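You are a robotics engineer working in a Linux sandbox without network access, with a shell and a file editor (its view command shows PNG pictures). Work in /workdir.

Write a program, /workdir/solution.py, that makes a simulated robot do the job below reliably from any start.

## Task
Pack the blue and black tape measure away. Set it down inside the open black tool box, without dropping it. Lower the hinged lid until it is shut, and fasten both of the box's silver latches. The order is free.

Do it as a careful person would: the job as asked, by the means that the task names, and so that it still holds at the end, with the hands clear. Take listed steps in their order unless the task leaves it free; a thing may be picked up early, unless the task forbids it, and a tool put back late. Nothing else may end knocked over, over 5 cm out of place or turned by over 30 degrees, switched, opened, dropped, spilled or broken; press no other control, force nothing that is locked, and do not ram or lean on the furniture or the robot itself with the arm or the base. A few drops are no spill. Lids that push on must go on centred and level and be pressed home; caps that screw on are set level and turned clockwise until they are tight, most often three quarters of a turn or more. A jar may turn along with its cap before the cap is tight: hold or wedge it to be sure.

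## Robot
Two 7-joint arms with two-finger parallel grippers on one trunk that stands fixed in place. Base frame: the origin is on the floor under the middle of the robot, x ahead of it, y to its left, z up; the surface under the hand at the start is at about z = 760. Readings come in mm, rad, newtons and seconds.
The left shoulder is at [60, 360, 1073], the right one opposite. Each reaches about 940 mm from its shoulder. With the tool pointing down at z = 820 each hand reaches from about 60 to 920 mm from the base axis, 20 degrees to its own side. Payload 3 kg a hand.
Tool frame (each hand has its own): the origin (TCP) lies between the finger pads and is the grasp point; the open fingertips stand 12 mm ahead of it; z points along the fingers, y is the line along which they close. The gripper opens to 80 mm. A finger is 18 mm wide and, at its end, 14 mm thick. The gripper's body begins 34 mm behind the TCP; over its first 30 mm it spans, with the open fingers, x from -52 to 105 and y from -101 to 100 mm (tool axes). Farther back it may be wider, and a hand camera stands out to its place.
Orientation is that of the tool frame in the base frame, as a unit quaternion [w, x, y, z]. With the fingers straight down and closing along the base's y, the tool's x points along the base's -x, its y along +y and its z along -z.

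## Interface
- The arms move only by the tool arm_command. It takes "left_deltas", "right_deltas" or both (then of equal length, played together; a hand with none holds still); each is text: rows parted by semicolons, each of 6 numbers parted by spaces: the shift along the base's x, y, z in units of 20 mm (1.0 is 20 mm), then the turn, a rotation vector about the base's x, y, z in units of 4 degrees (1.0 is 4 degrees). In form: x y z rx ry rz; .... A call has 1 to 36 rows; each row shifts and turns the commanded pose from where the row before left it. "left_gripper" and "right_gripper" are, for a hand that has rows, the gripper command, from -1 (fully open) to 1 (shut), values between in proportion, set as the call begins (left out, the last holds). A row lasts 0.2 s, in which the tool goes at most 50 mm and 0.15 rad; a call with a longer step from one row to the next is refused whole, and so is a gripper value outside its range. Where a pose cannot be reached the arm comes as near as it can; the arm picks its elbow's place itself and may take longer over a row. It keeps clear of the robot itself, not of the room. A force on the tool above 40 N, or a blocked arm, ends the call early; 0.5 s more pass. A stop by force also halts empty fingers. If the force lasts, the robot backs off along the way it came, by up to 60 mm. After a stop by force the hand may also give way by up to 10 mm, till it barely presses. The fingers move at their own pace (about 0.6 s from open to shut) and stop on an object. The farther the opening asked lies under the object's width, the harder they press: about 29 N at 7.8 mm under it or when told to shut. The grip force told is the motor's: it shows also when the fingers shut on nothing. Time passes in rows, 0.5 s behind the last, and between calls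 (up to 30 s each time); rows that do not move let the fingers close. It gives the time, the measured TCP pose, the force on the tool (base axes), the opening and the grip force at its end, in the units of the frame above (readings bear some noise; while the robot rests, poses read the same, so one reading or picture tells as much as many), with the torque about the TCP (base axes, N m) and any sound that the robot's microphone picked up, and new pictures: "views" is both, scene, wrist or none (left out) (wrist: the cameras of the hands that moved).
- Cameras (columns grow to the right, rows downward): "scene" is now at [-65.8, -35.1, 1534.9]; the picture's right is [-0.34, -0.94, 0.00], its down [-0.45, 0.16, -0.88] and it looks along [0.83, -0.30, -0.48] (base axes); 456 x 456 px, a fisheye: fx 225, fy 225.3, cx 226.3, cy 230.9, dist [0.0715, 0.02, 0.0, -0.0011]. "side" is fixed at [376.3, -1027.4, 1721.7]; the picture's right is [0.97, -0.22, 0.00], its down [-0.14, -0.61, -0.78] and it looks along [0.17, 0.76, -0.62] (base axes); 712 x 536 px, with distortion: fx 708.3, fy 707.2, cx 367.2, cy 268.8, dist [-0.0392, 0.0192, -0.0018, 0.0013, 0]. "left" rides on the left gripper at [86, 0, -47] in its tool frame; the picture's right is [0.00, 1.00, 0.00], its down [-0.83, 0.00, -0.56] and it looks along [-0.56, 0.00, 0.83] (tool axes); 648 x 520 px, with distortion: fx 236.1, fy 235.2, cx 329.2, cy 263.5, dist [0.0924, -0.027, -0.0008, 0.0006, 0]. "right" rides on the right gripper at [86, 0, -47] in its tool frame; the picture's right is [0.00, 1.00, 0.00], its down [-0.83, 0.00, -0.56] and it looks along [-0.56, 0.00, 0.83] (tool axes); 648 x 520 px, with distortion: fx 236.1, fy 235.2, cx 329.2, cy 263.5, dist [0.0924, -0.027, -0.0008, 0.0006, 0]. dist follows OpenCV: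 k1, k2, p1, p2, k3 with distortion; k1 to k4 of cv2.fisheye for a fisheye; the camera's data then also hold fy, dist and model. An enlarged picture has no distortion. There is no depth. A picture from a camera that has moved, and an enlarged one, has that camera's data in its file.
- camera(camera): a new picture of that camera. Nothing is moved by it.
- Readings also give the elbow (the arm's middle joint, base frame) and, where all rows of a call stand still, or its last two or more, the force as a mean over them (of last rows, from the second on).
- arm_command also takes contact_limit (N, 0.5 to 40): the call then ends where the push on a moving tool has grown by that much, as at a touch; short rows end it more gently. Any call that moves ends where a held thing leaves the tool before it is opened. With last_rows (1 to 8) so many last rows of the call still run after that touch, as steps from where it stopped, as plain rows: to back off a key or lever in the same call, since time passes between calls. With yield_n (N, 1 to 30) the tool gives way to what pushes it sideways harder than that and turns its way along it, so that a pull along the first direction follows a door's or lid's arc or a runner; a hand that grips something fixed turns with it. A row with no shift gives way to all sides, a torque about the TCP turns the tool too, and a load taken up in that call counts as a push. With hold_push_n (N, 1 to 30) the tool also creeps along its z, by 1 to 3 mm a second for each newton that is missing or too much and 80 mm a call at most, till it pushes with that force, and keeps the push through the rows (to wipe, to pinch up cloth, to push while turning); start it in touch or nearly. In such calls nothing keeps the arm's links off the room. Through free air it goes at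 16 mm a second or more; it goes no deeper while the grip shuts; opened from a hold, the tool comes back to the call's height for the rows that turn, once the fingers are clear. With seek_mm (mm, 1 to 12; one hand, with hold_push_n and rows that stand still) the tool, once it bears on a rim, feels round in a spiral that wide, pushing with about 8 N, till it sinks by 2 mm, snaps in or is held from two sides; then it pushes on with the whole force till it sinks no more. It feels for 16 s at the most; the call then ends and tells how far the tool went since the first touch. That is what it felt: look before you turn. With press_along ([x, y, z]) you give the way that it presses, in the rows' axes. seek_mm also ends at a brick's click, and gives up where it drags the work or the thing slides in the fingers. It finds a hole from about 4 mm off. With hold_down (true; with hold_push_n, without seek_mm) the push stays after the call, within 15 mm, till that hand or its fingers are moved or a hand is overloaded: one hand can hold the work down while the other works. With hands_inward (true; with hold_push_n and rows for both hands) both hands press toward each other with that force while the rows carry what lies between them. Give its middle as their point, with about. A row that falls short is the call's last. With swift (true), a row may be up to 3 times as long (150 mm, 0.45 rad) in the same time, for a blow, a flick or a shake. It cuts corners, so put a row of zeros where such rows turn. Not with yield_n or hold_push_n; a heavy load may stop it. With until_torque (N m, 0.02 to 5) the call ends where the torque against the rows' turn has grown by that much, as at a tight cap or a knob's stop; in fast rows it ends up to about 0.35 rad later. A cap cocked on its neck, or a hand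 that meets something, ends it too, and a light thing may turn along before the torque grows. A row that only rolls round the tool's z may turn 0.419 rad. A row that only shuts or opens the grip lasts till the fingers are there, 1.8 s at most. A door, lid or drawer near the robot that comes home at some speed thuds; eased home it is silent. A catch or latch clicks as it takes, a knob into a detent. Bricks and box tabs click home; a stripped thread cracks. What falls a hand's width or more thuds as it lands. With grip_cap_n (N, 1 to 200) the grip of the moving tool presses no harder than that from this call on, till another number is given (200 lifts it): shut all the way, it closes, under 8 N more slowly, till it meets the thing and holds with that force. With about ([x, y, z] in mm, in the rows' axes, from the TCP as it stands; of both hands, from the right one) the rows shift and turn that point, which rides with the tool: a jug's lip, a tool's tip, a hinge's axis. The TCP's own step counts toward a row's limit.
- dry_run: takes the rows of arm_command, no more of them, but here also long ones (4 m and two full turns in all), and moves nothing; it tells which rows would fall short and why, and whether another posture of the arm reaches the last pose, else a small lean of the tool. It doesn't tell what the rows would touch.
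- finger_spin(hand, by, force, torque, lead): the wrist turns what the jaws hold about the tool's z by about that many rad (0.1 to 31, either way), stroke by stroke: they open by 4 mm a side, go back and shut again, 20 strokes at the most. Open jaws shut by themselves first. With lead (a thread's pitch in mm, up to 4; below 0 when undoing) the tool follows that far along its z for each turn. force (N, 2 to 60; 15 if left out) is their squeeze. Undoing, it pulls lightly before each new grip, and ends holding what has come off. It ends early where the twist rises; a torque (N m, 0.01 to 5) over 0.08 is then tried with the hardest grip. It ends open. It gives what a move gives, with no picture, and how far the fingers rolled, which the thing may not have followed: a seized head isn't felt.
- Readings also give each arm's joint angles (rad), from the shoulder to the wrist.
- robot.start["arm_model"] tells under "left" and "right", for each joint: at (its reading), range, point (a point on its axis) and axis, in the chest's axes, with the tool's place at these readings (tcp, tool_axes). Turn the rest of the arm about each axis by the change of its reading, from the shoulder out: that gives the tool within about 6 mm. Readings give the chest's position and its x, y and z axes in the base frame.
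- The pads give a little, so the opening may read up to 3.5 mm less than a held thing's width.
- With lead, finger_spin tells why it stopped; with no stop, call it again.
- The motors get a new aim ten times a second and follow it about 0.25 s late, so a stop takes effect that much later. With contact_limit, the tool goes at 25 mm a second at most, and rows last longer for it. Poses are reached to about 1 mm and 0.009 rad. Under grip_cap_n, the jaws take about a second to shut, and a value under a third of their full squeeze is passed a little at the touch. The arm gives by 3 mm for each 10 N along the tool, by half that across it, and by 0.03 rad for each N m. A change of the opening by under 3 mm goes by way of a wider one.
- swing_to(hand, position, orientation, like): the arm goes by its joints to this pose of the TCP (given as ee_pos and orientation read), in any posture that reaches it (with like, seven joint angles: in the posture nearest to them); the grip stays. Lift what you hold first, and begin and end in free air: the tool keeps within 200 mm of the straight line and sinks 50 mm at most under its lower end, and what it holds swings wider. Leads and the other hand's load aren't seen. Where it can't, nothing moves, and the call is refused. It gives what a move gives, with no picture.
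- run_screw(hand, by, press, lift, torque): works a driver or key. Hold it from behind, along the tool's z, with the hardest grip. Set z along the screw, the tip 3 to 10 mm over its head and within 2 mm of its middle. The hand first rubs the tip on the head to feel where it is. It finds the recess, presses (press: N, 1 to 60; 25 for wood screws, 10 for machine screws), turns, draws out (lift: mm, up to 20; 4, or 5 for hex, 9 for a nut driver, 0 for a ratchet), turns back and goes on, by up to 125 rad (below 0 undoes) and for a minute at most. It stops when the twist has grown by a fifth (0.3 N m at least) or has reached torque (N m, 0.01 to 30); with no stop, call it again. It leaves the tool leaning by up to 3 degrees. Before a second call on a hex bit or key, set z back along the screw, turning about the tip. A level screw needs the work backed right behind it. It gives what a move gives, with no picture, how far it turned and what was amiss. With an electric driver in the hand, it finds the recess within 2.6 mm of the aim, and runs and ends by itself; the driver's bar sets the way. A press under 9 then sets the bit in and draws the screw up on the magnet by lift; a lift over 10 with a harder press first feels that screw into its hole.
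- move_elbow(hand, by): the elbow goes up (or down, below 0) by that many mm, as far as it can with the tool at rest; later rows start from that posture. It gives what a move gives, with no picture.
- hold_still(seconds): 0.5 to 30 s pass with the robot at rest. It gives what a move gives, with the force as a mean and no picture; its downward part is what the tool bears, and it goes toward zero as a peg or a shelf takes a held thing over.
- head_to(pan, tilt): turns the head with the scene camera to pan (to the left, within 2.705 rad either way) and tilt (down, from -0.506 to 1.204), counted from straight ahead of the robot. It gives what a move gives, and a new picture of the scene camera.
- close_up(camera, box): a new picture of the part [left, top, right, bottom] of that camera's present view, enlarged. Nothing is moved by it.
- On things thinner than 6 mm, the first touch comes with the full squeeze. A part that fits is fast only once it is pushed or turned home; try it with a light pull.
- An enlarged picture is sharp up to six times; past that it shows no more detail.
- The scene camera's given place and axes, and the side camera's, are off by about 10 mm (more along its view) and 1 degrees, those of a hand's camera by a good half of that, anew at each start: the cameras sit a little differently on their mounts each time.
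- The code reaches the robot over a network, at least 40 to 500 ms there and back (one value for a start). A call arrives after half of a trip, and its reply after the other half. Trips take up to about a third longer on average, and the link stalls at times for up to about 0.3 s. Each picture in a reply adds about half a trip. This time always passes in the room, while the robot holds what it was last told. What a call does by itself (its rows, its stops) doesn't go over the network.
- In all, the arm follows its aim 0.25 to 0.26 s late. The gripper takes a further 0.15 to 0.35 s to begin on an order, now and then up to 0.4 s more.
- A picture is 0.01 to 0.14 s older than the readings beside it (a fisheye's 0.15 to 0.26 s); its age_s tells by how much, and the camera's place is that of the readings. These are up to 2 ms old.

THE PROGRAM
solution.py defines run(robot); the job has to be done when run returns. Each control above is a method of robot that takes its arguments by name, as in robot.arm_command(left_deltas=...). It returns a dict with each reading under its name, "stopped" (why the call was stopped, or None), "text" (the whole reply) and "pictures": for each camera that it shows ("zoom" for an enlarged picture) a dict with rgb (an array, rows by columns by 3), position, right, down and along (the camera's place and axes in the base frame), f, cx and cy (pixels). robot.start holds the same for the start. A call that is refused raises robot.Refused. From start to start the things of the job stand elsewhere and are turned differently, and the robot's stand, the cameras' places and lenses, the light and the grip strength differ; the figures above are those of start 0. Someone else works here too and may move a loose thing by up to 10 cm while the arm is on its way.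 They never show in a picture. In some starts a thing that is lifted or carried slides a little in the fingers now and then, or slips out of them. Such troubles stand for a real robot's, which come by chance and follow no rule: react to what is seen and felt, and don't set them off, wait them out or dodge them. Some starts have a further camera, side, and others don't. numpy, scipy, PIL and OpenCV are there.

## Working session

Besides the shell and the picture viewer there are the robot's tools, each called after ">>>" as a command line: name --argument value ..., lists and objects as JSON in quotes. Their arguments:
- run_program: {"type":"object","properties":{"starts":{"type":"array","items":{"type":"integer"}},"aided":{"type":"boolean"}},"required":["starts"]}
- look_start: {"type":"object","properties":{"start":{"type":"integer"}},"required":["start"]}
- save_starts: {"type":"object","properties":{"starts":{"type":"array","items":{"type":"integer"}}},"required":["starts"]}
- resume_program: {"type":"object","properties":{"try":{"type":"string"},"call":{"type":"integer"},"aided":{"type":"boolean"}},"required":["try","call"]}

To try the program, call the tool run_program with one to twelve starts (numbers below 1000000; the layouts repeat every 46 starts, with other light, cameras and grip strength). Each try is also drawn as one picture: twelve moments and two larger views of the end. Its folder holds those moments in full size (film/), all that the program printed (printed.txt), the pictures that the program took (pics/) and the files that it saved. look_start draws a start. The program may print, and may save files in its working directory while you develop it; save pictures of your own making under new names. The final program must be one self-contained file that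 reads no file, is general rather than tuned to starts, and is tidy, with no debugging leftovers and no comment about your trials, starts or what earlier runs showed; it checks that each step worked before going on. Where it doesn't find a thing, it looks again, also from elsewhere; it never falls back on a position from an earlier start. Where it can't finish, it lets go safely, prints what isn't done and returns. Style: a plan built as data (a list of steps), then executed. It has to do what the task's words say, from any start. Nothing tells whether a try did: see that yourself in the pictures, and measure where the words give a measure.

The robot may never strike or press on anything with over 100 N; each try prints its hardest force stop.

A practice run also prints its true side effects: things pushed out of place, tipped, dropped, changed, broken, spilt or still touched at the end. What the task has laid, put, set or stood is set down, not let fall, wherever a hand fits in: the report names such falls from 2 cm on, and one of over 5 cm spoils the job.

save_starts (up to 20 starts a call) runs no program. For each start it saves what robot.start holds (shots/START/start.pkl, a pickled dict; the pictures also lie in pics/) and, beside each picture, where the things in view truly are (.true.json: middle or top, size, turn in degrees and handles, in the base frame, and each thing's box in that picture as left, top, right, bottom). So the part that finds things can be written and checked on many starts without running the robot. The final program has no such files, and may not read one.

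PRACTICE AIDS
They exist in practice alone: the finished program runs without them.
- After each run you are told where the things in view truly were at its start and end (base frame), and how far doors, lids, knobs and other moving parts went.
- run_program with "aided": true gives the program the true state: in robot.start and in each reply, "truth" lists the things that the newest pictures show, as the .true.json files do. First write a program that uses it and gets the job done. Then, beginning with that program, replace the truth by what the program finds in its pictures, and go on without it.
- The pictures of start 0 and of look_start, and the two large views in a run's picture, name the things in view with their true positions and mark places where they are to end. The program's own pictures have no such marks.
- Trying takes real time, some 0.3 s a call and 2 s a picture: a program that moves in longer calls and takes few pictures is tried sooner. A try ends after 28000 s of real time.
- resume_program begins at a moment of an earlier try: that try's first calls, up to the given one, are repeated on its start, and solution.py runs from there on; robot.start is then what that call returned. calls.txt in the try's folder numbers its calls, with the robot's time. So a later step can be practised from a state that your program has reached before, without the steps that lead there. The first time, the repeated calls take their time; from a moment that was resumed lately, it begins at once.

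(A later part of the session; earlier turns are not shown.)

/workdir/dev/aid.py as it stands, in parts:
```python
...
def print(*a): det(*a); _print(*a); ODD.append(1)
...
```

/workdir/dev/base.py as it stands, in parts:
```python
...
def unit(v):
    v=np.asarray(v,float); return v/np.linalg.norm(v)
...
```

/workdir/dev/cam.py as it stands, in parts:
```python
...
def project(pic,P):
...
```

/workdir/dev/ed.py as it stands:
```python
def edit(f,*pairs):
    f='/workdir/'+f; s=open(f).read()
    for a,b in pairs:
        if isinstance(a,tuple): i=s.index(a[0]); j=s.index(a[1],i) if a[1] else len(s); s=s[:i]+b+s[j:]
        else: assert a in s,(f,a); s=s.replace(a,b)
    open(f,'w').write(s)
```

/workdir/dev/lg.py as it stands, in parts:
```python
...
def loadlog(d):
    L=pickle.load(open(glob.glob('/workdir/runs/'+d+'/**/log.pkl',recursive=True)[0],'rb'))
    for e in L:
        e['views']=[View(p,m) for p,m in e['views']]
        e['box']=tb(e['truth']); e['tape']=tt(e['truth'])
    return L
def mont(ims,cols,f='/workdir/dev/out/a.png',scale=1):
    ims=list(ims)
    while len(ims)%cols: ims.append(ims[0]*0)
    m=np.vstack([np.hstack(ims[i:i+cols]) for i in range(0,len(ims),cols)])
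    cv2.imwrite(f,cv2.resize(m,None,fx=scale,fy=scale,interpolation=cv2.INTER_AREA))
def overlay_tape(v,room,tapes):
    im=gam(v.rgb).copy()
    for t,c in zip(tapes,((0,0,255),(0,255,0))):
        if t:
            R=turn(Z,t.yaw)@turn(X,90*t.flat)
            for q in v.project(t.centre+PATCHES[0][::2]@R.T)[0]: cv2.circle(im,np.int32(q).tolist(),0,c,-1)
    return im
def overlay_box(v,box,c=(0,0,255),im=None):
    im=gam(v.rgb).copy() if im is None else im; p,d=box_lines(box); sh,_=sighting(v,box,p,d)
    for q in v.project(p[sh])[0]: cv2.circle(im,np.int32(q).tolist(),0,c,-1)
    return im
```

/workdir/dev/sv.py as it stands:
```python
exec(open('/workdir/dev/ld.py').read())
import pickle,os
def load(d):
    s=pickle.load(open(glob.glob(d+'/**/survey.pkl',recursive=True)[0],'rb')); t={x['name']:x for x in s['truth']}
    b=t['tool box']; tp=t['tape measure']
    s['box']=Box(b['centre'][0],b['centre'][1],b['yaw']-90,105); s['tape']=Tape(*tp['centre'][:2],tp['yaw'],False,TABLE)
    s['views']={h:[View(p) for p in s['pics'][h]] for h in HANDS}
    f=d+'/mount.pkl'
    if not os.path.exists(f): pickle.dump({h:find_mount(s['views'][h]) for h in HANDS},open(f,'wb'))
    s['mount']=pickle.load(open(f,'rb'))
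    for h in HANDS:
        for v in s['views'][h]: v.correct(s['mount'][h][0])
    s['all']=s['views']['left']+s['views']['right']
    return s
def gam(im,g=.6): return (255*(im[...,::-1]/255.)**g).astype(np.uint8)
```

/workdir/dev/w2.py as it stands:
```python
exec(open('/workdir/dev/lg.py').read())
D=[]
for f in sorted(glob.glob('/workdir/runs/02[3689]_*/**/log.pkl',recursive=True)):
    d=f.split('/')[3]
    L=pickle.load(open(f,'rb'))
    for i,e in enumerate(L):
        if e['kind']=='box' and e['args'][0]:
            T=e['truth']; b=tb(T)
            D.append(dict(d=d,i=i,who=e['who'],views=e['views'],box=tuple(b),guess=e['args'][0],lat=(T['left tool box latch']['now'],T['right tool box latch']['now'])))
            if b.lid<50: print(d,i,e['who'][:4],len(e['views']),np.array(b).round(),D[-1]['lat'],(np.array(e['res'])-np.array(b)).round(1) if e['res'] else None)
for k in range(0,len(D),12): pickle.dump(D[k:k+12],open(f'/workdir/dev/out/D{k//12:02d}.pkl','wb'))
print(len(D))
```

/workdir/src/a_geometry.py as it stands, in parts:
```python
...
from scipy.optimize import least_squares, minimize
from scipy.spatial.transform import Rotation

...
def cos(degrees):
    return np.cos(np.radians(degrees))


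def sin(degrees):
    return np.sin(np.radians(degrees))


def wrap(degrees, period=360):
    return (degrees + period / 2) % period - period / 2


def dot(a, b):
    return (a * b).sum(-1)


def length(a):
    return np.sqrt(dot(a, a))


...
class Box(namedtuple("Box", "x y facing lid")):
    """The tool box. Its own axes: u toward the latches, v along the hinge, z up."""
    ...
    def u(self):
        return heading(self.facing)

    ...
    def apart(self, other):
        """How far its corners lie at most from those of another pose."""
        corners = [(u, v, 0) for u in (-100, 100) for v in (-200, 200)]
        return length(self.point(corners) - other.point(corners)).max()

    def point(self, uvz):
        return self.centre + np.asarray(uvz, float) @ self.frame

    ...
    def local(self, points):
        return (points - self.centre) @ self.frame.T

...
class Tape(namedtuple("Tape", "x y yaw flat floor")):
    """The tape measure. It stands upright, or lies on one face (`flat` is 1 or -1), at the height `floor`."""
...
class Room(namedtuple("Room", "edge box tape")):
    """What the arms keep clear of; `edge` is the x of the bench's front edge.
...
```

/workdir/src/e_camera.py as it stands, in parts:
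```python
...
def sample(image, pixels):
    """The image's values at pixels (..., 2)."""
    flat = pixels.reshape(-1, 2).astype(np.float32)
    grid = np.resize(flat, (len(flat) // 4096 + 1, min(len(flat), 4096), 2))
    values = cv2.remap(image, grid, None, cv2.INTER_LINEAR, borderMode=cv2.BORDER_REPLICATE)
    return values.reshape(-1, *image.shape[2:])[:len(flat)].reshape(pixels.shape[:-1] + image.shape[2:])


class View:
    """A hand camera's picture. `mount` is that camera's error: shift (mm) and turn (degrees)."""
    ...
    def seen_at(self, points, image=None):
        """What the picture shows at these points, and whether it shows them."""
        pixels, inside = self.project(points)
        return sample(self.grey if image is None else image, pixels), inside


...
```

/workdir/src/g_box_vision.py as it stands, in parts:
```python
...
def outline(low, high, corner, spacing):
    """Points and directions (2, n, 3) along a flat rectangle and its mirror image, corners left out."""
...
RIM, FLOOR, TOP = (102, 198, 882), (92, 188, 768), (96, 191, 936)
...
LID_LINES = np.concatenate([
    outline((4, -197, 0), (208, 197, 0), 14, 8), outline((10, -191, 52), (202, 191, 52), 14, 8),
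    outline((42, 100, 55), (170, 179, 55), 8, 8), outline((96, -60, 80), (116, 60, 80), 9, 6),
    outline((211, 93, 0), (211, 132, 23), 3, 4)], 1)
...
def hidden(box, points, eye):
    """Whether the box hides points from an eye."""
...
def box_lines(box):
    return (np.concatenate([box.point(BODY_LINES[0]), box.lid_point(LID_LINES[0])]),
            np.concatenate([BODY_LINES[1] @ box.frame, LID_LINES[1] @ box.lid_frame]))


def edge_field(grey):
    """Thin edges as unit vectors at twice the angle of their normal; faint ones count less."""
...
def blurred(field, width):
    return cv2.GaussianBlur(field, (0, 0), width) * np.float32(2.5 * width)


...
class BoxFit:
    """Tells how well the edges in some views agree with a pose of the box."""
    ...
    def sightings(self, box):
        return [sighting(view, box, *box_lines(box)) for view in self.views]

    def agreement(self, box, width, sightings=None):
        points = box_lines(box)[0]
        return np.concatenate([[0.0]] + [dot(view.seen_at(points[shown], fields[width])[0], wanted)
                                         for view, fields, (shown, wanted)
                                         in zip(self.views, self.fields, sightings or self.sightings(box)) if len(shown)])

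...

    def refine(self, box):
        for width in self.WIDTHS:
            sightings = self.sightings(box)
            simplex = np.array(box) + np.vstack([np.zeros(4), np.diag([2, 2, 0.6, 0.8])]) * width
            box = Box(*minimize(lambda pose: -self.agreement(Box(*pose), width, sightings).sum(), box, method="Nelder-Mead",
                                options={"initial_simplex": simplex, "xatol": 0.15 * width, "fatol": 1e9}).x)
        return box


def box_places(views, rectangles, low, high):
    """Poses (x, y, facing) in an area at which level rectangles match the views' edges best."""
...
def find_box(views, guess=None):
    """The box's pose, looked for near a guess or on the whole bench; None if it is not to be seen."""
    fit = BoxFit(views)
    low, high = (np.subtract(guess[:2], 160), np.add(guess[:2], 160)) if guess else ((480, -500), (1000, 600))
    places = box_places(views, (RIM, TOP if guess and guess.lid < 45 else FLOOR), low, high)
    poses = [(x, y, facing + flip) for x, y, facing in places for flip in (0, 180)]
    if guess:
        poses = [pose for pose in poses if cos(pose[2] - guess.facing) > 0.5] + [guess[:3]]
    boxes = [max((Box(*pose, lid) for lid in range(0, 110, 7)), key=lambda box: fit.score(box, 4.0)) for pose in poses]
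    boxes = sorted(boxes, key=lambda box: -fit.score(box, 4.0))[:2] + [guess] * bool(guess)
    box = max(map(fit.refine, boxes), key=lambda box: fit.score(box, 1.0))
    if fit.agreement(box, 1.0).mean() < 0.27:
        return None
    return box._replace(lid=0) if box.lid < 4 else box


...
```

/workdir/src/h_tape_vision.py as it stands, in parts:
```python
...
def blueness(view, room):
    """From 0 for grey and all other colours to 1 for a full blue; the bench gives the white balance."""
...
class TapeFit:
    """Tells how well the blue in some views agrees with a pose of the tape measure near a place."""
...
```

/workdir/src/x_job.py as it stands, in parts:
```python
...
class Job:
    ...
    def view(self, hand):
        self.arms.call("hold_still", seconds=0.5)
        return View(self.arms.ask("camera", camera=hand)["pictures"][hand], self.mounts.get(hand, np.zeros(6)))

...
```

```bash
cd /workdir && sed -i "s/ if e\['res'\] else None/ if e.get('res') else None/" dev/w2.py && python3 dev/w2.py | cut -c1-130 | head -90
```

```text
023_start0 11 insp 2 [ 702.  120. -192.   -0.] (90.0, 90.0) None
023_start0 12 box_ 2 [ 702.  120. -192.   -0.] (90.0, 90.0) None
023_start0 13 box_ 2 [ 707.  119. -191.   -0.] (90.0, 0.0) None
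023_start0 14 insp 2 [ 708.  118. -191.   -0.] (0.0, 0.0) None
023_start0 15 box_ 2 [ 708.  118. -191.   -0.] (0.0, 0.0) None
023_start0 16 insp 2 [ 747.   89. -178.   -0.] (0.0, 0.0) None
026_start94 8 insp 2 [ 735.  222. -194.   -0.] (90.0, 90.0) [  1.7  -0.1 359.9   0. ]
026_start94 9 box_ 2 [ 735.  222. -194.   -0.] (90.0, 90.0) [  0.7  -2.4 359.9   0. ]
026_start94 10 box_ 2 [ 737.  221. -195.   -0.] (0.0, 90.0) [  1.1  -0.4 360.    0. ]
026_start94 11 insp 2 [ 739.  220. -194.   -0.] (0.0, 0.0) [  2.4   0.7 359.6   0. ]
026_start94 12 box_ 2 [ 739.  220. -194.   -0.] (0.0, 0.0) [  1.4  -0.7 359.8   0. ]
026_start94 13 insp 2 [ 775.  224. -188.   -0.] (0.0, 0.0) [  0.    1.4 359.4   0. ]
028_start92 8 insp 2 [ 719.   63. -169.   -0.] (90.0, 90.0) [  1.8   0.6 359.7   0. ]
028_start92 9 box_ 2 [ 719.   63. -169.   -0.] (90.0, 90.0) [ -3.6   0.6 359.9   0. ]
028_start92 10 box_ 2 [ 721.   64. -170.   -0.] (0.0, 90.0) [ -4.2   1.3 360.6   0. ]
028_start92 11 insp 2 [ 723.   65. -169.   -0.] (0.0, 0.0) [  1.9   2.1 359.6   0. ]
028_start92 12 box_ 2 [ 723.   65. -169.   -0.] (0.0, 0.0) [ -2.8  -1.7 359.6   0. ]
028_start92 13 insp 2 [ 747.   80. -177.   -0.] (0.0, 0.0) [  3.2   0.6 360.    0. ]
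028_start93 6 insp 2 [677.  40.  -9.  -0.] (90.0, 90.0) [ -1.7   0.9 360.1   0. ]
028_start93 7 box_ 2 [677.  40.  -9.  -0.] (90.0, 90.0) [ -3.4   4.  360.5   0. ]
028_start93 8 insp 2 [591.  40.  68.  -0.] (90.0, 90.0) [ -0.1   1.7 360.1   0. ]
028_start93 9 box_ 2 [591.  40.  68.  -0.] (90.0, 90.0) [-1.2 -0.9 -0.5  0. ]
028_start93 10 box_ 2 [590.  38.  68.  -0.] (0.0, 90.0) [-0.9  1.3 -0.9  0. ]
028_start93 11 insp 2 [590.  37.  68.  -0.] (0.0, 0.0) [  0.4   0.7 359.8   0. ]
028_start93 12 box_ 2 [590.  37.  68.  -0.] (0.0, 0.0) [ -0.4  -0.7 360.4   0. ]
028_start93 13 insp 2 [674.  39.  -3.  -0.] (0.0, 0.0) [ -1.8  -2.  359.8   0. ]
028_start95 8 insp 2 [668.  20. -11.  -0.] (90.0, 90.0) [ -0.3  -0.1 359.9   0. ]
028_start95 9 box_ 2 [668.  20. -11.  -0.] (90.0, 90.0) [ -0.7   0.7 359.8   0. ]
028_start95 10 insp 2 [640.  21.  79.  -0.] (90.0, 90.0) [  0.6  -0.7 359.9   0. ]
028_start95 11 box_ 2 [640.  21.  79.  -0.] (90.0, 90.0) [ -1.4   0.9 359.3   0. ]
028_start95 12 box_ 2 [639.  18.  78.  -0.] (0.0, 90.0) [-1.5 -0.3 -0.8  0. ]
028_start95 13 insp 2 [639.  18.  78.  -0.] (0.0, 90.0) [ 0.5  0.1 -0.1  0. ]
028_start95 14 box_ 2 [639.  18.  78.  -0.] (0.0, 90.0) [ 0.3  1.2 -0.2  0. ]
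028_start95 15 insp 2 [639.  17.  78.  -0.] (0.0, 0.0) [ 0.9  1.1 -0.2  0. ]
028_start95 16 box_ 2 [639.  17.  78.  -0.] (0.0, 0.0) [-4.3  1.2  0.   0. ]
028_start95 17 insp 2 [701.   8.  -2.  -0.] (0.0, 0.0) [ -2.    1.  360.5   0. ]
029_start101 8 insp 2 [ 751.   24. -172.   -0.] (90.0, 90.0) [  1.5   2.5 359.8   0. ]
029_start101 9 box_ 2 [ 751.   24. -172.   -0.] (90.0, 90.0) [ -3.8  -1.2 359.1   0. ]
029_start101 10 box_ 2 [ 751.   24. -173.   -0.] (0.0, 90.0) [ -2.6   0.7 360.6   0. ]
029_start101 11 insp 2 [ 754.   25. -172.   -0.] (0.0, 0.0) [-42.5  -0.7 351.8   0. ]
029_start103 8 insp 2 [ 682.   -6. -184.   -0.] (90.0, 90.0) [  1.4   2.8 360.8   0. ]
029_start103 9 box_ 2 [ 682.   -6. -184.   -0.] (90.0, 90.0) [ -2.7   0.2 360.4   0. ]
029_start103 10 insp 2 [ 732.   -7. -183.   -0.] (90.0, 90.0) [ -0.7   1.5 360.1   0. ]
029_start103 11 box_ 2 [ 732.   -7. -183.   -0.] (90.0, 90.0) [ -1.6   1.7 359.7   0. ]
029_start103 12 box_ 2 [ 732.   -7. -183.   -0.] (0.0, 90.0) [ -2.5   0.4 359.7   0. ]
029_start103 13 insp 2 [ 733.   -7. -183.   -0.] (0.0, 0.0) [  3.7  -2.3 360.    0. ]
029_start103 14 box_ 2 [ 733.   -7. -183.   -0.] (0.0, 0.0) [ -1.9   4.  359.7   0. ]
029_start103 15 insp 2 [ 702.    1. -180.   -0.] (0.0, 0.0) [ 23.3  -3.1 359.9   0. ]
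029_start103 16 box_ 2 [ 702.    1. -180.   -0.] (0.0, 0.0) [ -1.6  -0.  359.8   0. ]
029_start103 17 insp 2 [ 702.    1. -180.   -0.] (0.0, 0.0) [-45.4   2.8 359.8   0. ]
029_start103 18 box_ 2 [ 702.    1. -180.   -0.] (0.0, 0.0) [ -4.5  -1.9 360.    0. ]
029_start103 19 insp 2 [ 702.    1. -180.   -0.] (0.0, 0.0) [-47.8   2.6 359.7   0. ]
029_start103 20 box_ 2 [ 702.    1. -180.   -0.] (0.0, 0.0) [ -3.    2.8 359.8   0. ]
029_start103 21 insp 2 [ 702.    1. -180.   -0.] (0.0, 0.0) [-46.9   3.4 359.8   0. ]
029_start103 22 box_ 2 [ 702.    1. -180.   -0.] (0.0, 0.0) [ -4.7  -1.6 360.1   0. ]
029_start103 23 insp 2 [ 702.    1. -180.   -0.] (0.0, 0.0) [-47.8   2.9 359.6   0. ]
029_start103 24 box_ 2 [ 702.    1. -180.   -0.] (0.0, 0.0) [ -3.    4.  359.9   0. ]
029_start103 25 insp 2 [ 702.    1. -180.   -0.] (0.0, 0.0) [  3.6   2.7 359.8   0. ]
029_start109 10 insp 2 [ 754.   53. -185.   -0.] (90.0, 90.0) [  1.7   0.8 360.4   0. ]
029_start109 11 box_ 2 [ 754.   53. -185.   -0.] (90.0, 90.0) [ -2.5   0.3 359.6   0. ]
029_start109 12 box_ 2 [ 755.   53. -185.   -0.] (0.0, 90.0) [  0.5   0.3 359.6   0. ]
029_start109 13 insp 2 [ 757.   52. -185.   -0.] (0.0, 0.0) [  4.3   1.4 360.1   0. ]
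029_start109 14 box_ 2 [ 757.   52. -185.   -0.] (0.0, 0.0) [ -2.6   0.1 360.4   0. ]
029_start109 15 insp 2 [ 742.   20. -181.   -0.] (0.0, 0.0) [  4.7   0.8 359.9   0. ]
029_start97 6 insp 2 [ 714.   65. -181.   -0.] (90.0, 90.0) [  2.9   1.  359.8   0. ]
029_start97 7 box_ 2 [ 714.   65. -181.   -0.] (90.0, 90.0) [ -3.1  -1.3 359.2   0. ]
029_start97 8 box_ 2 [ 717.   64. -182.   -0.] (0.0, 90.0) [  0.5  -0.1 360.1   0. ]
029_start97 9 insp 2 [ 718.   64. -182.   -0.] (0.0, 0.0) [  4.4   1.5 360.1   0. ]
112
```

```bash
cd /workdir && cat > dev/dd.py <<'EOF'
exec(open('/workdir/dev/lg.py').read())
def loadD(shut=None):
    D=sum((pickle.load(open(f,'rb')) for f in sorted(glob.glob('/workdir/dev/out/D*.pkl'))),[])
    for e in D:
        e['views']=[View(p,m) for p,m in e['views']]; e['box']=Box(*e['box']); e['guess']=Box(*e['guess'])
    return [e for e in D if shut is None or (e['box'].lid<50)==shut]
EOF
cat > dev/w3.py <<'EOF'
exec(open('/workdir/dev/dd.py').read())
D=[e for e in loadD(True) if not (e['d']=='029_start103' and e['i']>17)]
def acc(grid,dirv):  # grid (a,b,n,3) local
    S=0;N=0
    for e in D:
        b=e['box']
        for v,f in zip(e['views'],e['F']):
            P=b.point(grid.reshape(-1,3)); pix,ins=v.project(P); ins&=~hidden(b,P,v.eye)
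            du,dv=unit(v.project(P+np.array(dirv)@b.frame)[0]-pix+1e-9).T
            a=dot(sample(f,pix),np.stack([dv*dv-du*du,-2*du*dv],1))*ins
            S=S+a.reshape(grid.shape[:3]).sum(-1); N=N+ins.reshape(grid.shape[:3]).sum(-1)
    return S/(N+0.1*N.max())
for e in D: e['F']=[blurred(edge_field(v.grey),0.8) for v in e['views']]
def G(a,b,c,order):
    g=np.stack(np.meshgrid(a,b,c,indexing='ij'),-1); return g[...,order]
z=np.arange(985,750,-1.5); 
ims=[]
m1=acc(G(z,np.arange(-125,126,1.5),np.linspace(-55,55,5),[1,2,0]),(0,1,0))
m2=acc(G(z,np.arange(-125,126,1.5),np.array([-165,-150,150,165.]),[1,2,0]),(0,1,0))
m3=acc(G(z,np.arange(-25,226,1.5),np.linspace(-55,55,5),[2,1,0]),(1,0,0))
for m in (m1,m2,m3):
    im=cv2.resize(cv2.applyColorMap(np.uint8(np.clip(m*330,0,255)),cv2.COLORMAP_JET),None,fx=3,fy=3,interpolation=cv2.INTER_NEAREST); ims.append(im)
for m,o in ((m1,-125),(m2,-125),(m3,-25)):
    pk=np.argwhere((m==maximum_filter(m,7))&(m>0.3)); print([(o+1.5*j,z[i],round(float(m[i,j]),2)) for i,j in pk].__repr__().replace('np.float64',''))
mont(ims,3)
EOF
python3 dev/w3.py
```

```text
[((-11.0), (955.0), 0.45), ((7.0), (952.0), 0.63), ((-92.0), (944.5), 0.41), ((104.5), (943.0), 0.31), ((-15.5), (941.5), 0.38), ((13.0), (941.5), 0.57), ((-99.5), (934.0), 0.5), ((-5.0), (934.0), 0.45), ((92.5), (934.0), 0.53), ((101.5), (932.5), 0.34), ((109.0), (892.0), 0.46), ((-108.5), (890.5), 0.47), ((-101.0), (884.5), 0.46), ((-110.0), (880.0), 0.38), ((-93.5), (878.5), 0.44), ((-80.0), (869.5), 0.34), ((-71.0), (862.0), 0.31), ((-62.0), (854.5), 0.3), ((-123.5), (805.0), 0.32), ((-116.0), (797.5), 0.3), ((-125.0), (793.0), 0.44), ((-117.5), (784.0), 0.45), ((-102.5), (767.5), 0.43), ((98.5), (763.0), 0.48)]
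[((-66.5), (938.5), 0.37), ((65.5), (938.5), 0.56), ((-98.0), (935.5), 0.46), ((92.5), (934.0), 0.46), ((-119.0), (901.0), 0.36), ((109.0), (899.5), 0.32), ((-108.5), (892.0), 0.43), ((-101.0), (884.5), 0.41), ((97.0), (881.5), 0.41), ((-80.0), (869.5), 0.33), ((-72.5), (863.5), 0.32), ((-26.0), (824.5), 0.3), ((-17.0), (817.0), 0.31), ((-117.5), (784.0), 0.31), ((-102.5), (766.0), 0.32), ((104.5), (766.0), 0.41), ((-95.0), (757.0), 0.31)]
[((180.5), (941.5), 0.52), ((99.5), (940.0), 0.63), ((197.0), (932.5), 0.51), ((189.5), (929.5), 0.54), ((191.0), (904.0), 0.3), ((198.5), (904.0), 0.42), ((200.0), (887.5), 0.53), ((192.5), (880.0), 0.51), ((203.0), (839.5), 0.33), ((203.0), (833.5), 0.33), ((204.5), (821.5), 0.34), ((206.0), (791.5), 0.36), ((207.5), (778.0), 0.43), ((189.5), (775.0), 0.41), ((191.0), (758.5), 0.59)]
```

View /workdir/dev/out/a.png

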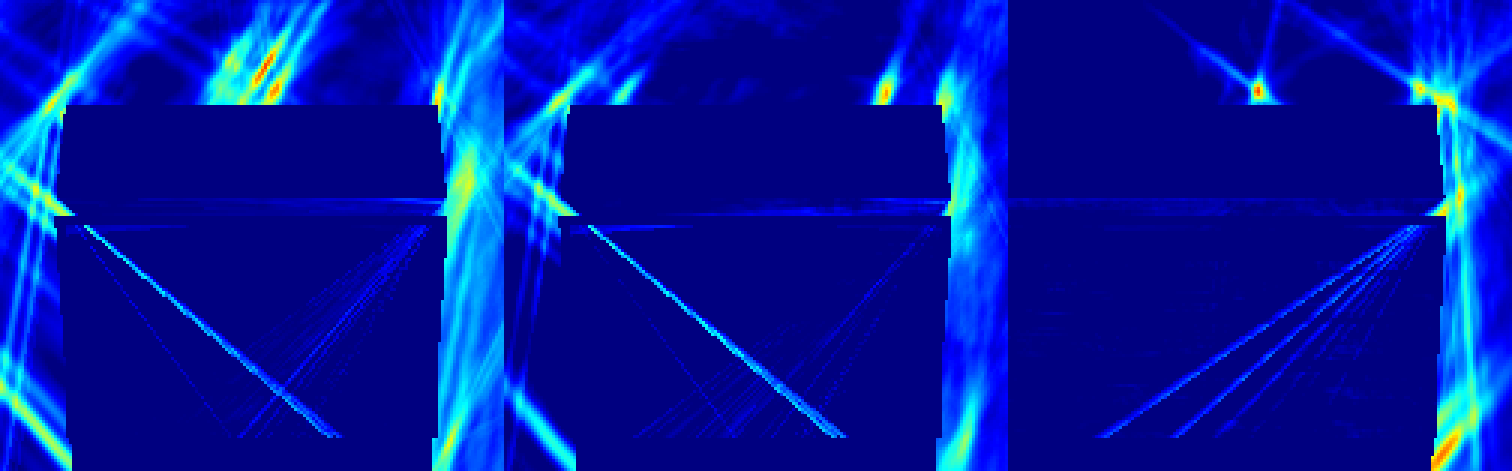

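```bash
cd /workdir && cat > dev/w4.py <<'EOF'
exec(open('/workdir/dev/dd.py').read())
var=sys.argv[1]
if 'm' in var:
    LID_LINES = np.concatenate([
    outline((4, -197, 0), (208, 197, 0), 14, 8), outline((11, -190, 51), (200, 190, 51), 14, 8),
    outline((40, 100, 55), (172, 180, 55), 8, 8), outline((97, -60, 70), (115, 60, 70), 9, 4),
    outline((211, 93, 0), (211, 132, 23), 3, 4)], 1)
if 'd' in var:
    def sighting(view, box, points, directions):
        pixels, inside = view.project(points)
        shown = np.flatnonzero(inside & ~hidden(box, points, view.eye))
        du, dv = unit(view.project(points[shown] + directions[shown])[0] - pixels[shown] + 1e-9).T
        from scipy.spatial import cKDTree
        w=np.stack([dv * dv - du * du, -2 * du * dv], 1)
        if not len(shown): return shown,w
        P=np.c_[pixels[shown],3*w]; t=cKDTree(P); n=t.query_ball_point(P,4.0,return_length=True)
        return shown, w/n[:,None]
    def score(self, box, width):
        s=self.sightings(box)
        return self.agreement(box, width,s).sum()-0.1*sum(length(w).sum() for _,w in s)
    BoxFit.score=score
D=[e for e in loadD(True) if not (e['d']=='029_start103' and e['i']>17)]
R=[]
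for e in D:
    fit=BoxFit(e['views']); b=e['box']
    good=fit.refine(b); s0=fit.score(good,1.0)
    c=[b._replace(x=b.x+k*b.u[0],y=b.y+k*b.u[1]) for k in (-45,-25,25,45)]+[Box(*p,0) for p in box_places(e['views'],(RIM,TOP),np.subtract(b[:2],160),np.add(b[:2],160))[:3]]
    c=[x._replace(facing=b.facing+wrap(x.facing-b.facing,180)) for x in c]
    c=[fit.refine(x) for x in c]; c=[x for x in c if x.apart(b)>14]
    s1=max([fit.score(x,1.0) for x in c]+[0])
    R.append((s1/s0,*b.local(good.centre)[:2],wrap(good.facing-b.facing),good.lid))
    if s1/s0>0.75: print(var,e['d'],e['i'],e['who'][:4],np.array(R[-1]),round(s0))
R=np.array(R); print(var,'mean',R.mean(0),'sd',R.std(0),'max',np.abs(R).max(0))
EOF
(OMP_NUM_THREADS=1 timeout 560 python3 dev/w4.py m > dev/out/m.txt &  OMP_NUM_THREADS=1 timeout 560 python3 dev/w4.py md > dev/out/md.txt; wait); cat dev/out/m.txt dev/out/md.txt
```

```text
m 026_start94 12 box_ [ 0.75  0.43  1.8  -0.12  0.22] 259
m 028_start92 11 insp [ 0.79  2.27 -1.59 -0.47  1.33] 461
m 029_start101 11 insp [ 0.86 -1.39 -2.83 -0.42  0.31] 527
m 029_start103 15 insp [ 1.    1.92 -2.75  0.06  1.19] 427
m 029_start103 17 insp [ 1.03  1.98 -2.84  0.    1.26] 420
m 029_start109 13 insp [ 0.92 -0.49 -1.79  0.36  0.51] 445
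m 029_start109 15 insp [ 0.94 -0.44 -0.93 -0.09  0.84] 506
m 029_start97 9 insp [ 0.8  -3.74 -1.48  0.13 -0.99] 394
m mean [ 0.49  0.61 -0.33 -0.12  0.44] sd [0.2  1.85 1.23 0.32 0.75] max [1.03 4.3  3.1  0.88 1.79]
md 029_start101 10 box_ [ 0.8   2.47 -0.94  0.6  -0.29] 123
md mean [ 0.35  0.81 -0.79  0.02  0.34] sd [0.18 2.11 1.2  0.44 0.79] max [0.8  4.18 3.79 1.52 1.98]
```

```bash
cd /workdir && cat dev/v3.py; python3 - <<'EOF'
exec(open('/workdir/dev/ed.py').read())
edit('src/a_geometry.py',("from scipy.spatial.transform","from scipy.spatial import cKDTree\nfrom scipy.spatial.transform"))
edit('src/g_box_vision.py',
("outline((10, -191, 52), (202, 191, 52), 14, 8)","outline((11, -190, 51), (200, 190, 51), 14, 8)"),
("outline((42, 100, 55), (170, 179, 55), 8, 8), outline((96, -60, 80), (116, 60, 80), 9, 6)","outline((40, 100, 55), (172, 180, 55), 8, 8), outline((97, -60, 70), (115, 60, 70), 9, 4)"),
(("    def agreement(self","    def refine(self"),'''    def agreement(self, box, width, sightings):
        points = box_lines(box)[0]
        return np.concatenate([[]] + [dot(view.seen_at(points[shown], fields[width])[0], wanted)
                                      for view, fields, (shown, wanted) in zip(self.views, self.fields, sightings)
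                                      if len(shown)])

    def score(self, box, width):
        """The sum of the agreement beyond chance; lines that fall together in a view count as one."""
        points, sightings, crowds = box_lines(box)[0], self.sightings(box), [[]]
        for view, (shown, wanted) in zip(self.views, sightings):
            marks = np.c_[view.project(points[shown])[0], 3 * wanted]
            crowds.append(cKDTree(marks).query_ball_point(marks, 4.0, return_length=True))
        return ((self.agreement(box, width, sightings) - 0.1) / np.concatenate(crowds)).sum()

'''),
(("    boxes = sorted(boxes","    return box._replace(lid=0)"),'''    box = max(map(fit.refine, sorted(boxes, key=lambda box: -fit.score(box, 4.0))[:2]), key=lambda box: fit.score(box, 1.0))
    if guess and 1.15 * fit.score(guess := fit.refine(guess), 1.0) > fit.score(box, 1.0):
        box = guess
    agreement = fit.agreement(box, 1.0, fit.sightings(box))
    if agreement.sum() <= 0.27 * len(agreement):
        return None
'''))
EOF
cat > dev/w5.py <<'EOF'
exec(open('/workdir/dev/dd.py').read())
D=loadD(); k=int(sys.argv[1]); R=[]; rng=np.random.default_rng(k); t0=time.time()
for e in D[k::2]:
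    b=e['box']
    for moved in (0,1):
        g=e['guess']
        if moved: a=rng.uniform(0,360); r=rng.uniform(25,100); g=g._replace(x=g.x+r*cos(a),y=g.y+r*sin(a),facing=g.facing+rng.uniform(-15,15))
        x=find_box(e['views'],g)
        if not x: print('NONE',e['d'],e['i'],moved); continue
        fit=BoxFit(e['views'])
        R.append((*b.local(x.centre)[:2],wrap(x.facing-b.facing),x.lid-b.lid,fit.agreement(x,1.0,fit.sightings(x)).mean(),b.lid>50))
        if x.apart(b)>7: print(e['d'],e['i'],e['who'][:4],moved,np.array(R[-1]))
R=np.array(R)
for o in (0,1): r=R[R[:,-1]==o]; print('mean',r.mean(0),'sd',r.std(0),'max',np.abs(r).max(0),'minagree',r[:,4].min())
print(time.time()-t0)
EOF
(OMP_NUM_THREADS=1 timeout 560 python3 dev/w5.py 0 > dev/out/m.txt 2>&1 &  OMP_NUM_THREADS=1 timeout 560 python3 dev/w5.py 1 > dev/out/md.txt 2>&1; wait); cat dev/out/m.txt dev/out/md.txt
```

```text
exec(open('/workdir/dev/lg.py').read())
def err(b,t): return np.array([b.x-t.x,b.y-t.y,wrap(b.facing-t.facing),b.lid-t.lid])
for i in (49,53,62,67,71,81):
    s=load(f'/workdir/runs/021_start{i}'); t=time.time(); b,q=find_box(s['all']); print(i,err(b,s['box']),round(q,2),f'{time.time()-t:.1f}s')
for d in ('023_start0','023_start28'):
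    for i,e in enumerate(loadlog(d)):
        if e['kind']=='box':
            g=e['args'][0]; g=g and Box(*g)
            t=time.time(); b,q=find_box(e['views'],g); print(d,i,e['who'],round(e['box'].lid),err(b,e['box']),round(q,2),f'{time.time()-t:.1f}s')
029_start103 8 insp 0 [ 2.91 -2.73  0.8   0.    0.41  0.  ]
029_start103 8 insp 1 [ 2.78 -2.83  0.85  0.    0.42  0.  ]
029_start103 18 box_ 0 [ 6.67  2.56 -0.04  0.    0.29  0.  ]
029_start103 20 box_ 0 [ 1.94 -3.9   1.    0.    0.29  0.  ]
029_start103 22 box_ 1 [ 5.65  2.7  -0.31  0.    0.29  0.  ]
mean [ 1.09 -0.18 -0.07  0.    0.46  0.  ] sd [2.09 1.4  0.33 0.   0.1  0.  ] max [6.67 3.9  1.   0.   0.67 0.  ] minagree 0.283200025568687
mean [ 0.34 -0.39 -0.12  1.19  0.61  1.  ] sd [1.75 1.1  0.37 5.45 0.06 0.  ] max [ 3.91  2.7   0.93 19.46  0.71  1.  ] minagree 0.5081855453339328
362.3908598423004
026_start94 9 box_ 1 [ 5.61 65.42 -1.21 14.35  0.28  0.  ]
028_start92 5 box_ 0 [ 1.78  3.52 -1.   -2.41  0.55  1.  ]
028_start92 5 box_ 1 [ 1.75  3.38 -0.99 -1.72  0.55  1.  ]
029_start101 9 box_ 0 [ 3.83  0.57 -0.86  0.    0.49  0.  ]
029_start101 9 box_ 1 [ 3.87  0.69 -0.85  0.    0.5   0.  ]
029_start97 5 box_ 0 [ 2.84 -2.91  1.56 -0.23  0.54  1.  ]
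029_start97 5 box_ 1 [ 2.92 -2.88  1.59 -0.21  0.54  1.  ]
029_start97 7 box_ 0 [ 3.21  1.8  -0.87  0.    0.43  0.  ]
mean [ 0.52  0.22 -0.15  0.21  0.44  0.  ] sd [2.21 8.08 0.34 1.73 0.08 0.  ] max [ 5.61 65.42  1.21 14.35  0.59  0.  ] minagree 0.28109548599313017
mean [ 0.37 -0.01 -0.07 -0.45  0.61  1.  ] sd [1.73 1.43 0.5  0.96 0.09 0.  ] max [3.8  3.52 1.59 3.36 0.8  1.  ] minagree 0.45820993092290474
352.7413022518158
```

```bash
cd /workdir && cat > dev/w6.py <<'EOF'
exec(open('/workdir/dev/dd.py').read())
D=loadD(False); ims=[]
for e in D:
    b=e['box']; x=find_box(e['views'],e['guess'])
    if abs(x.lid-b.lid)>4:
        print(e['d'],e['i'],e['who'],np.array(x),np.array(b),np.array(e['guess']))
        for v in e['views']: ims.append(overlay_box(v,b,(0,255,0),overlay_box(v,x)))
mont(ims[:4],2)
EOF
python3 dev/w6.py
```

```text
023_start0 3 box_was_moved [ 748.7    86.34 -178.49  109.16] [ 749.   85. -178.  105.] [ 749.   85. -178.  105.]
023_start0 8 box_was_moved [ 722.31   99.62 -185.45  109.65] [ 726.  100. -185.  105.] [ 726.  100. -185.  105.]
029_start109 7 box_was_moved [753.75  51.37 174.65 122.03] [ 754.   53. -185.  105.] [753.38  51.97 174.87 104.45]
```

View /workdir/dev/out/a.png

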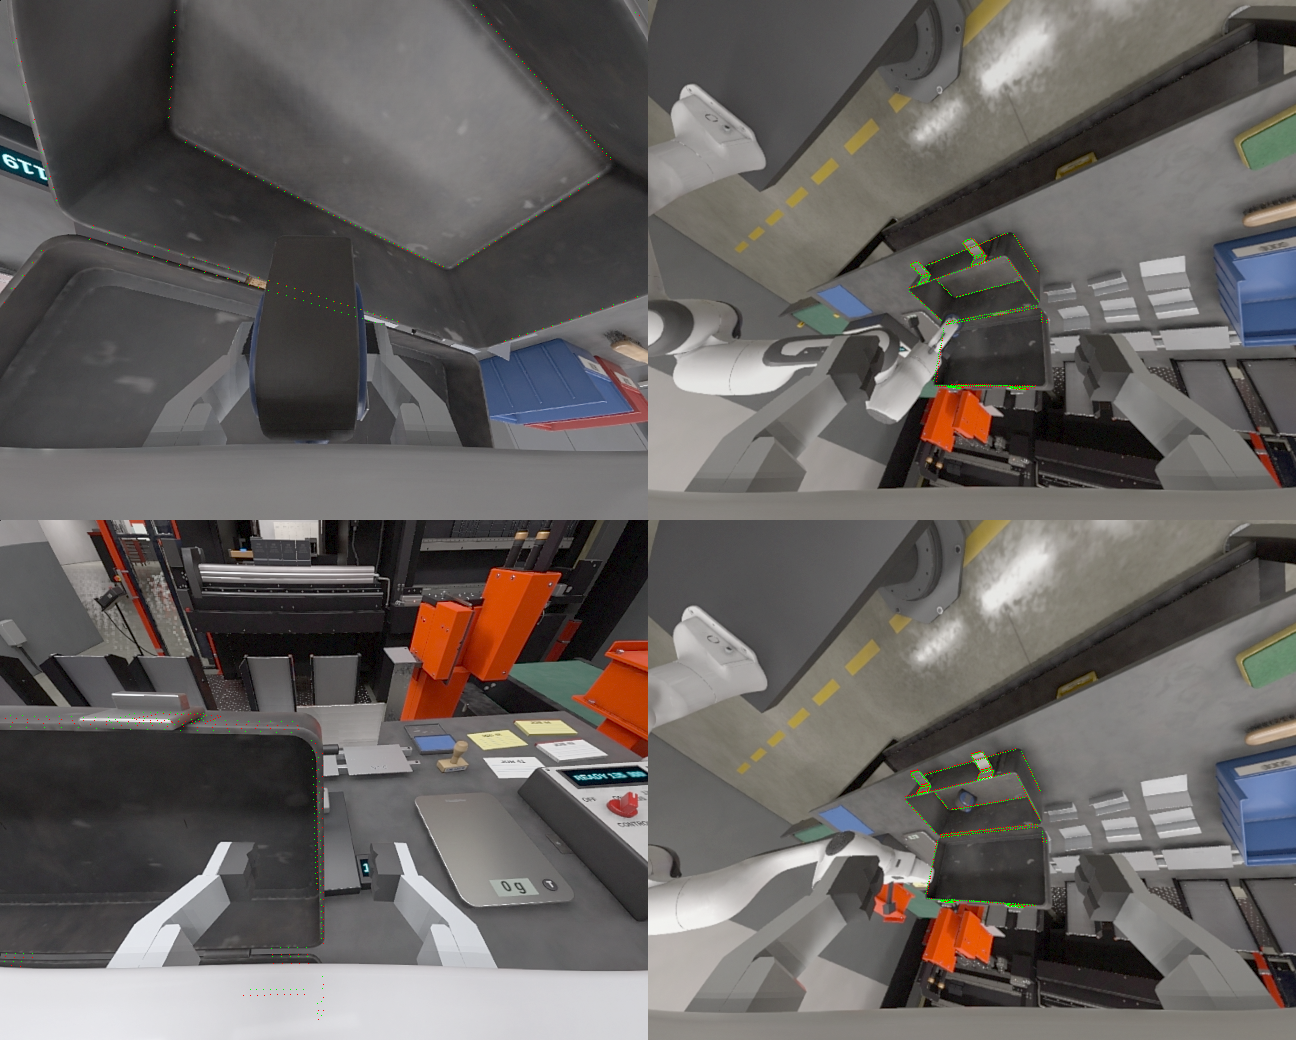

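```bash
cd /workdir && cat dev/v9.py; cat > dev/w7.py <<'EOF'
exec(open('/workdir/dev/lg.py').read())
L=loadlog('029_start109'); ims=[]
for i,e in enumerate(L):
    if e['kind']=='tape' and e['args'][1]:
        r=e['args'][0]; room=Room(r[0],Box(*r[1]),None); g=Tape(*e['args'][1]); res=Tape(*e['res'])
        blues=[(v,blueness(v,room)) for v in e['views']]; fit=TapeFit(blues,room.box,g.centre)
        gg=fit.refine(g,1); g4=fit.refine(fit.refine(g,4),1)
        print(i,e['who'],np.array(e['tape']),np.array(g),np.array(res),[round(fit.score(t,1),2) for t in (res,g,gg,g4)],np.array(gg),np.array(g4))
        ims.append(overlay_tape(e['views'][0],room,[res,gg])); ims.append(cv2.cvtColor(np.uint8(blues[0][1]*255),cv2.COLOR_GRAY2BGR))
mont(ims[:4],2)
EOF
python3 dev/w7.py
```

```text
exec(open('/workdir/dev/lg.py').read())
def err(b,t):
    d=(b.centre-t.centre)@turn(Z,t.yaw); return np.array([d[0],d[1],wrap(b.yaw-t.yaw),abs(b.flat)-t.flat])
for d in sys.argv[1:]:
    for i,e in enumerate(loadlog(d)):
        if e['kind']=='tape':
            r,g=e['args']; room=Room(r[0],Box(*r[1]),None); t=time.time(); b=find_tape(e['views'],room,g and Tape(*g)); t=time.time()-t
            blues=[(v,blueness(v,room)) for v in e['views']]
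            far=[]
            for p in blue_spots(blues,room)[:3]:
                if length(p-e['tape'].centre)>60:
                    f=TapeFit(blues,room.box,p); far.append(max(f.score(f.refine(f.refine(Tape(p[0],p[1],y,fl,TABLE),4),1),1) for y in (0,90,180,270) for fl in (0,1)))
            print(d,i,len(e['views']),b and (err(b,e['tape']),round(float(TapeFit(blues,room.box,b.centre).score(b,1)),2)),np.round(far,2),f'{t:.1f}s')
2 pick_up_tape [ 860. -278.  143.    0.  760.] [ 861.14 -278.31  143.99    0.    760.  ] [ 854.08 -288.04  189.26    1.    760.  ] [np.float64(0.68), np.float64(0.63), np.float64(0.64), np.float64(0.64)] [ 859.97 -278.58  141.46    0.    760.  ] [ 860.03 -278.59  140.88    0.    760.  ]
5 pick_up_tape [ 860. -278.  143.    0.  760.] [ 854.08 -288.04  189.26    1.    760.  ] [ 860.28 -278.98  139.81    0.    760.  ] [np.float64(0.67), np.float64(0.33), np.float64(0.36), np.float64(0.38)] [ 848.91 -297.11  207.13    1.    760.  ] [ 848.96 -293.86  119.81    1.    760.  ]
6 pick_up_tape [ 860. -278.  143.    0.  760.] [ 860.28 -278.98  139.81    0.    760.  ] [ 860.   -278.88  141.06    0.    760.  ] [np.float64(0.65), np.float64(0.65), np.float64(0.65), np.float64(0.65)] [ 860.   -278.88  141.06    0.    760.  ] [ 860.2  -278.89  140.53    0.    760.  ]
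8 set_tape_down [778. -15. 118.   0. 764.] [777.44 -15.45 294.87   0.   767.  ] [779.9  -14.51 118.41   0.   767.  ] [np.float64(0.67), np.float64(0.43), np.float64(0.54), np.float64(0.54)] [781.25 -16.77 298.67   0.   767.  ] [781.36 -16.93 298.35   0.   767.  ]
```

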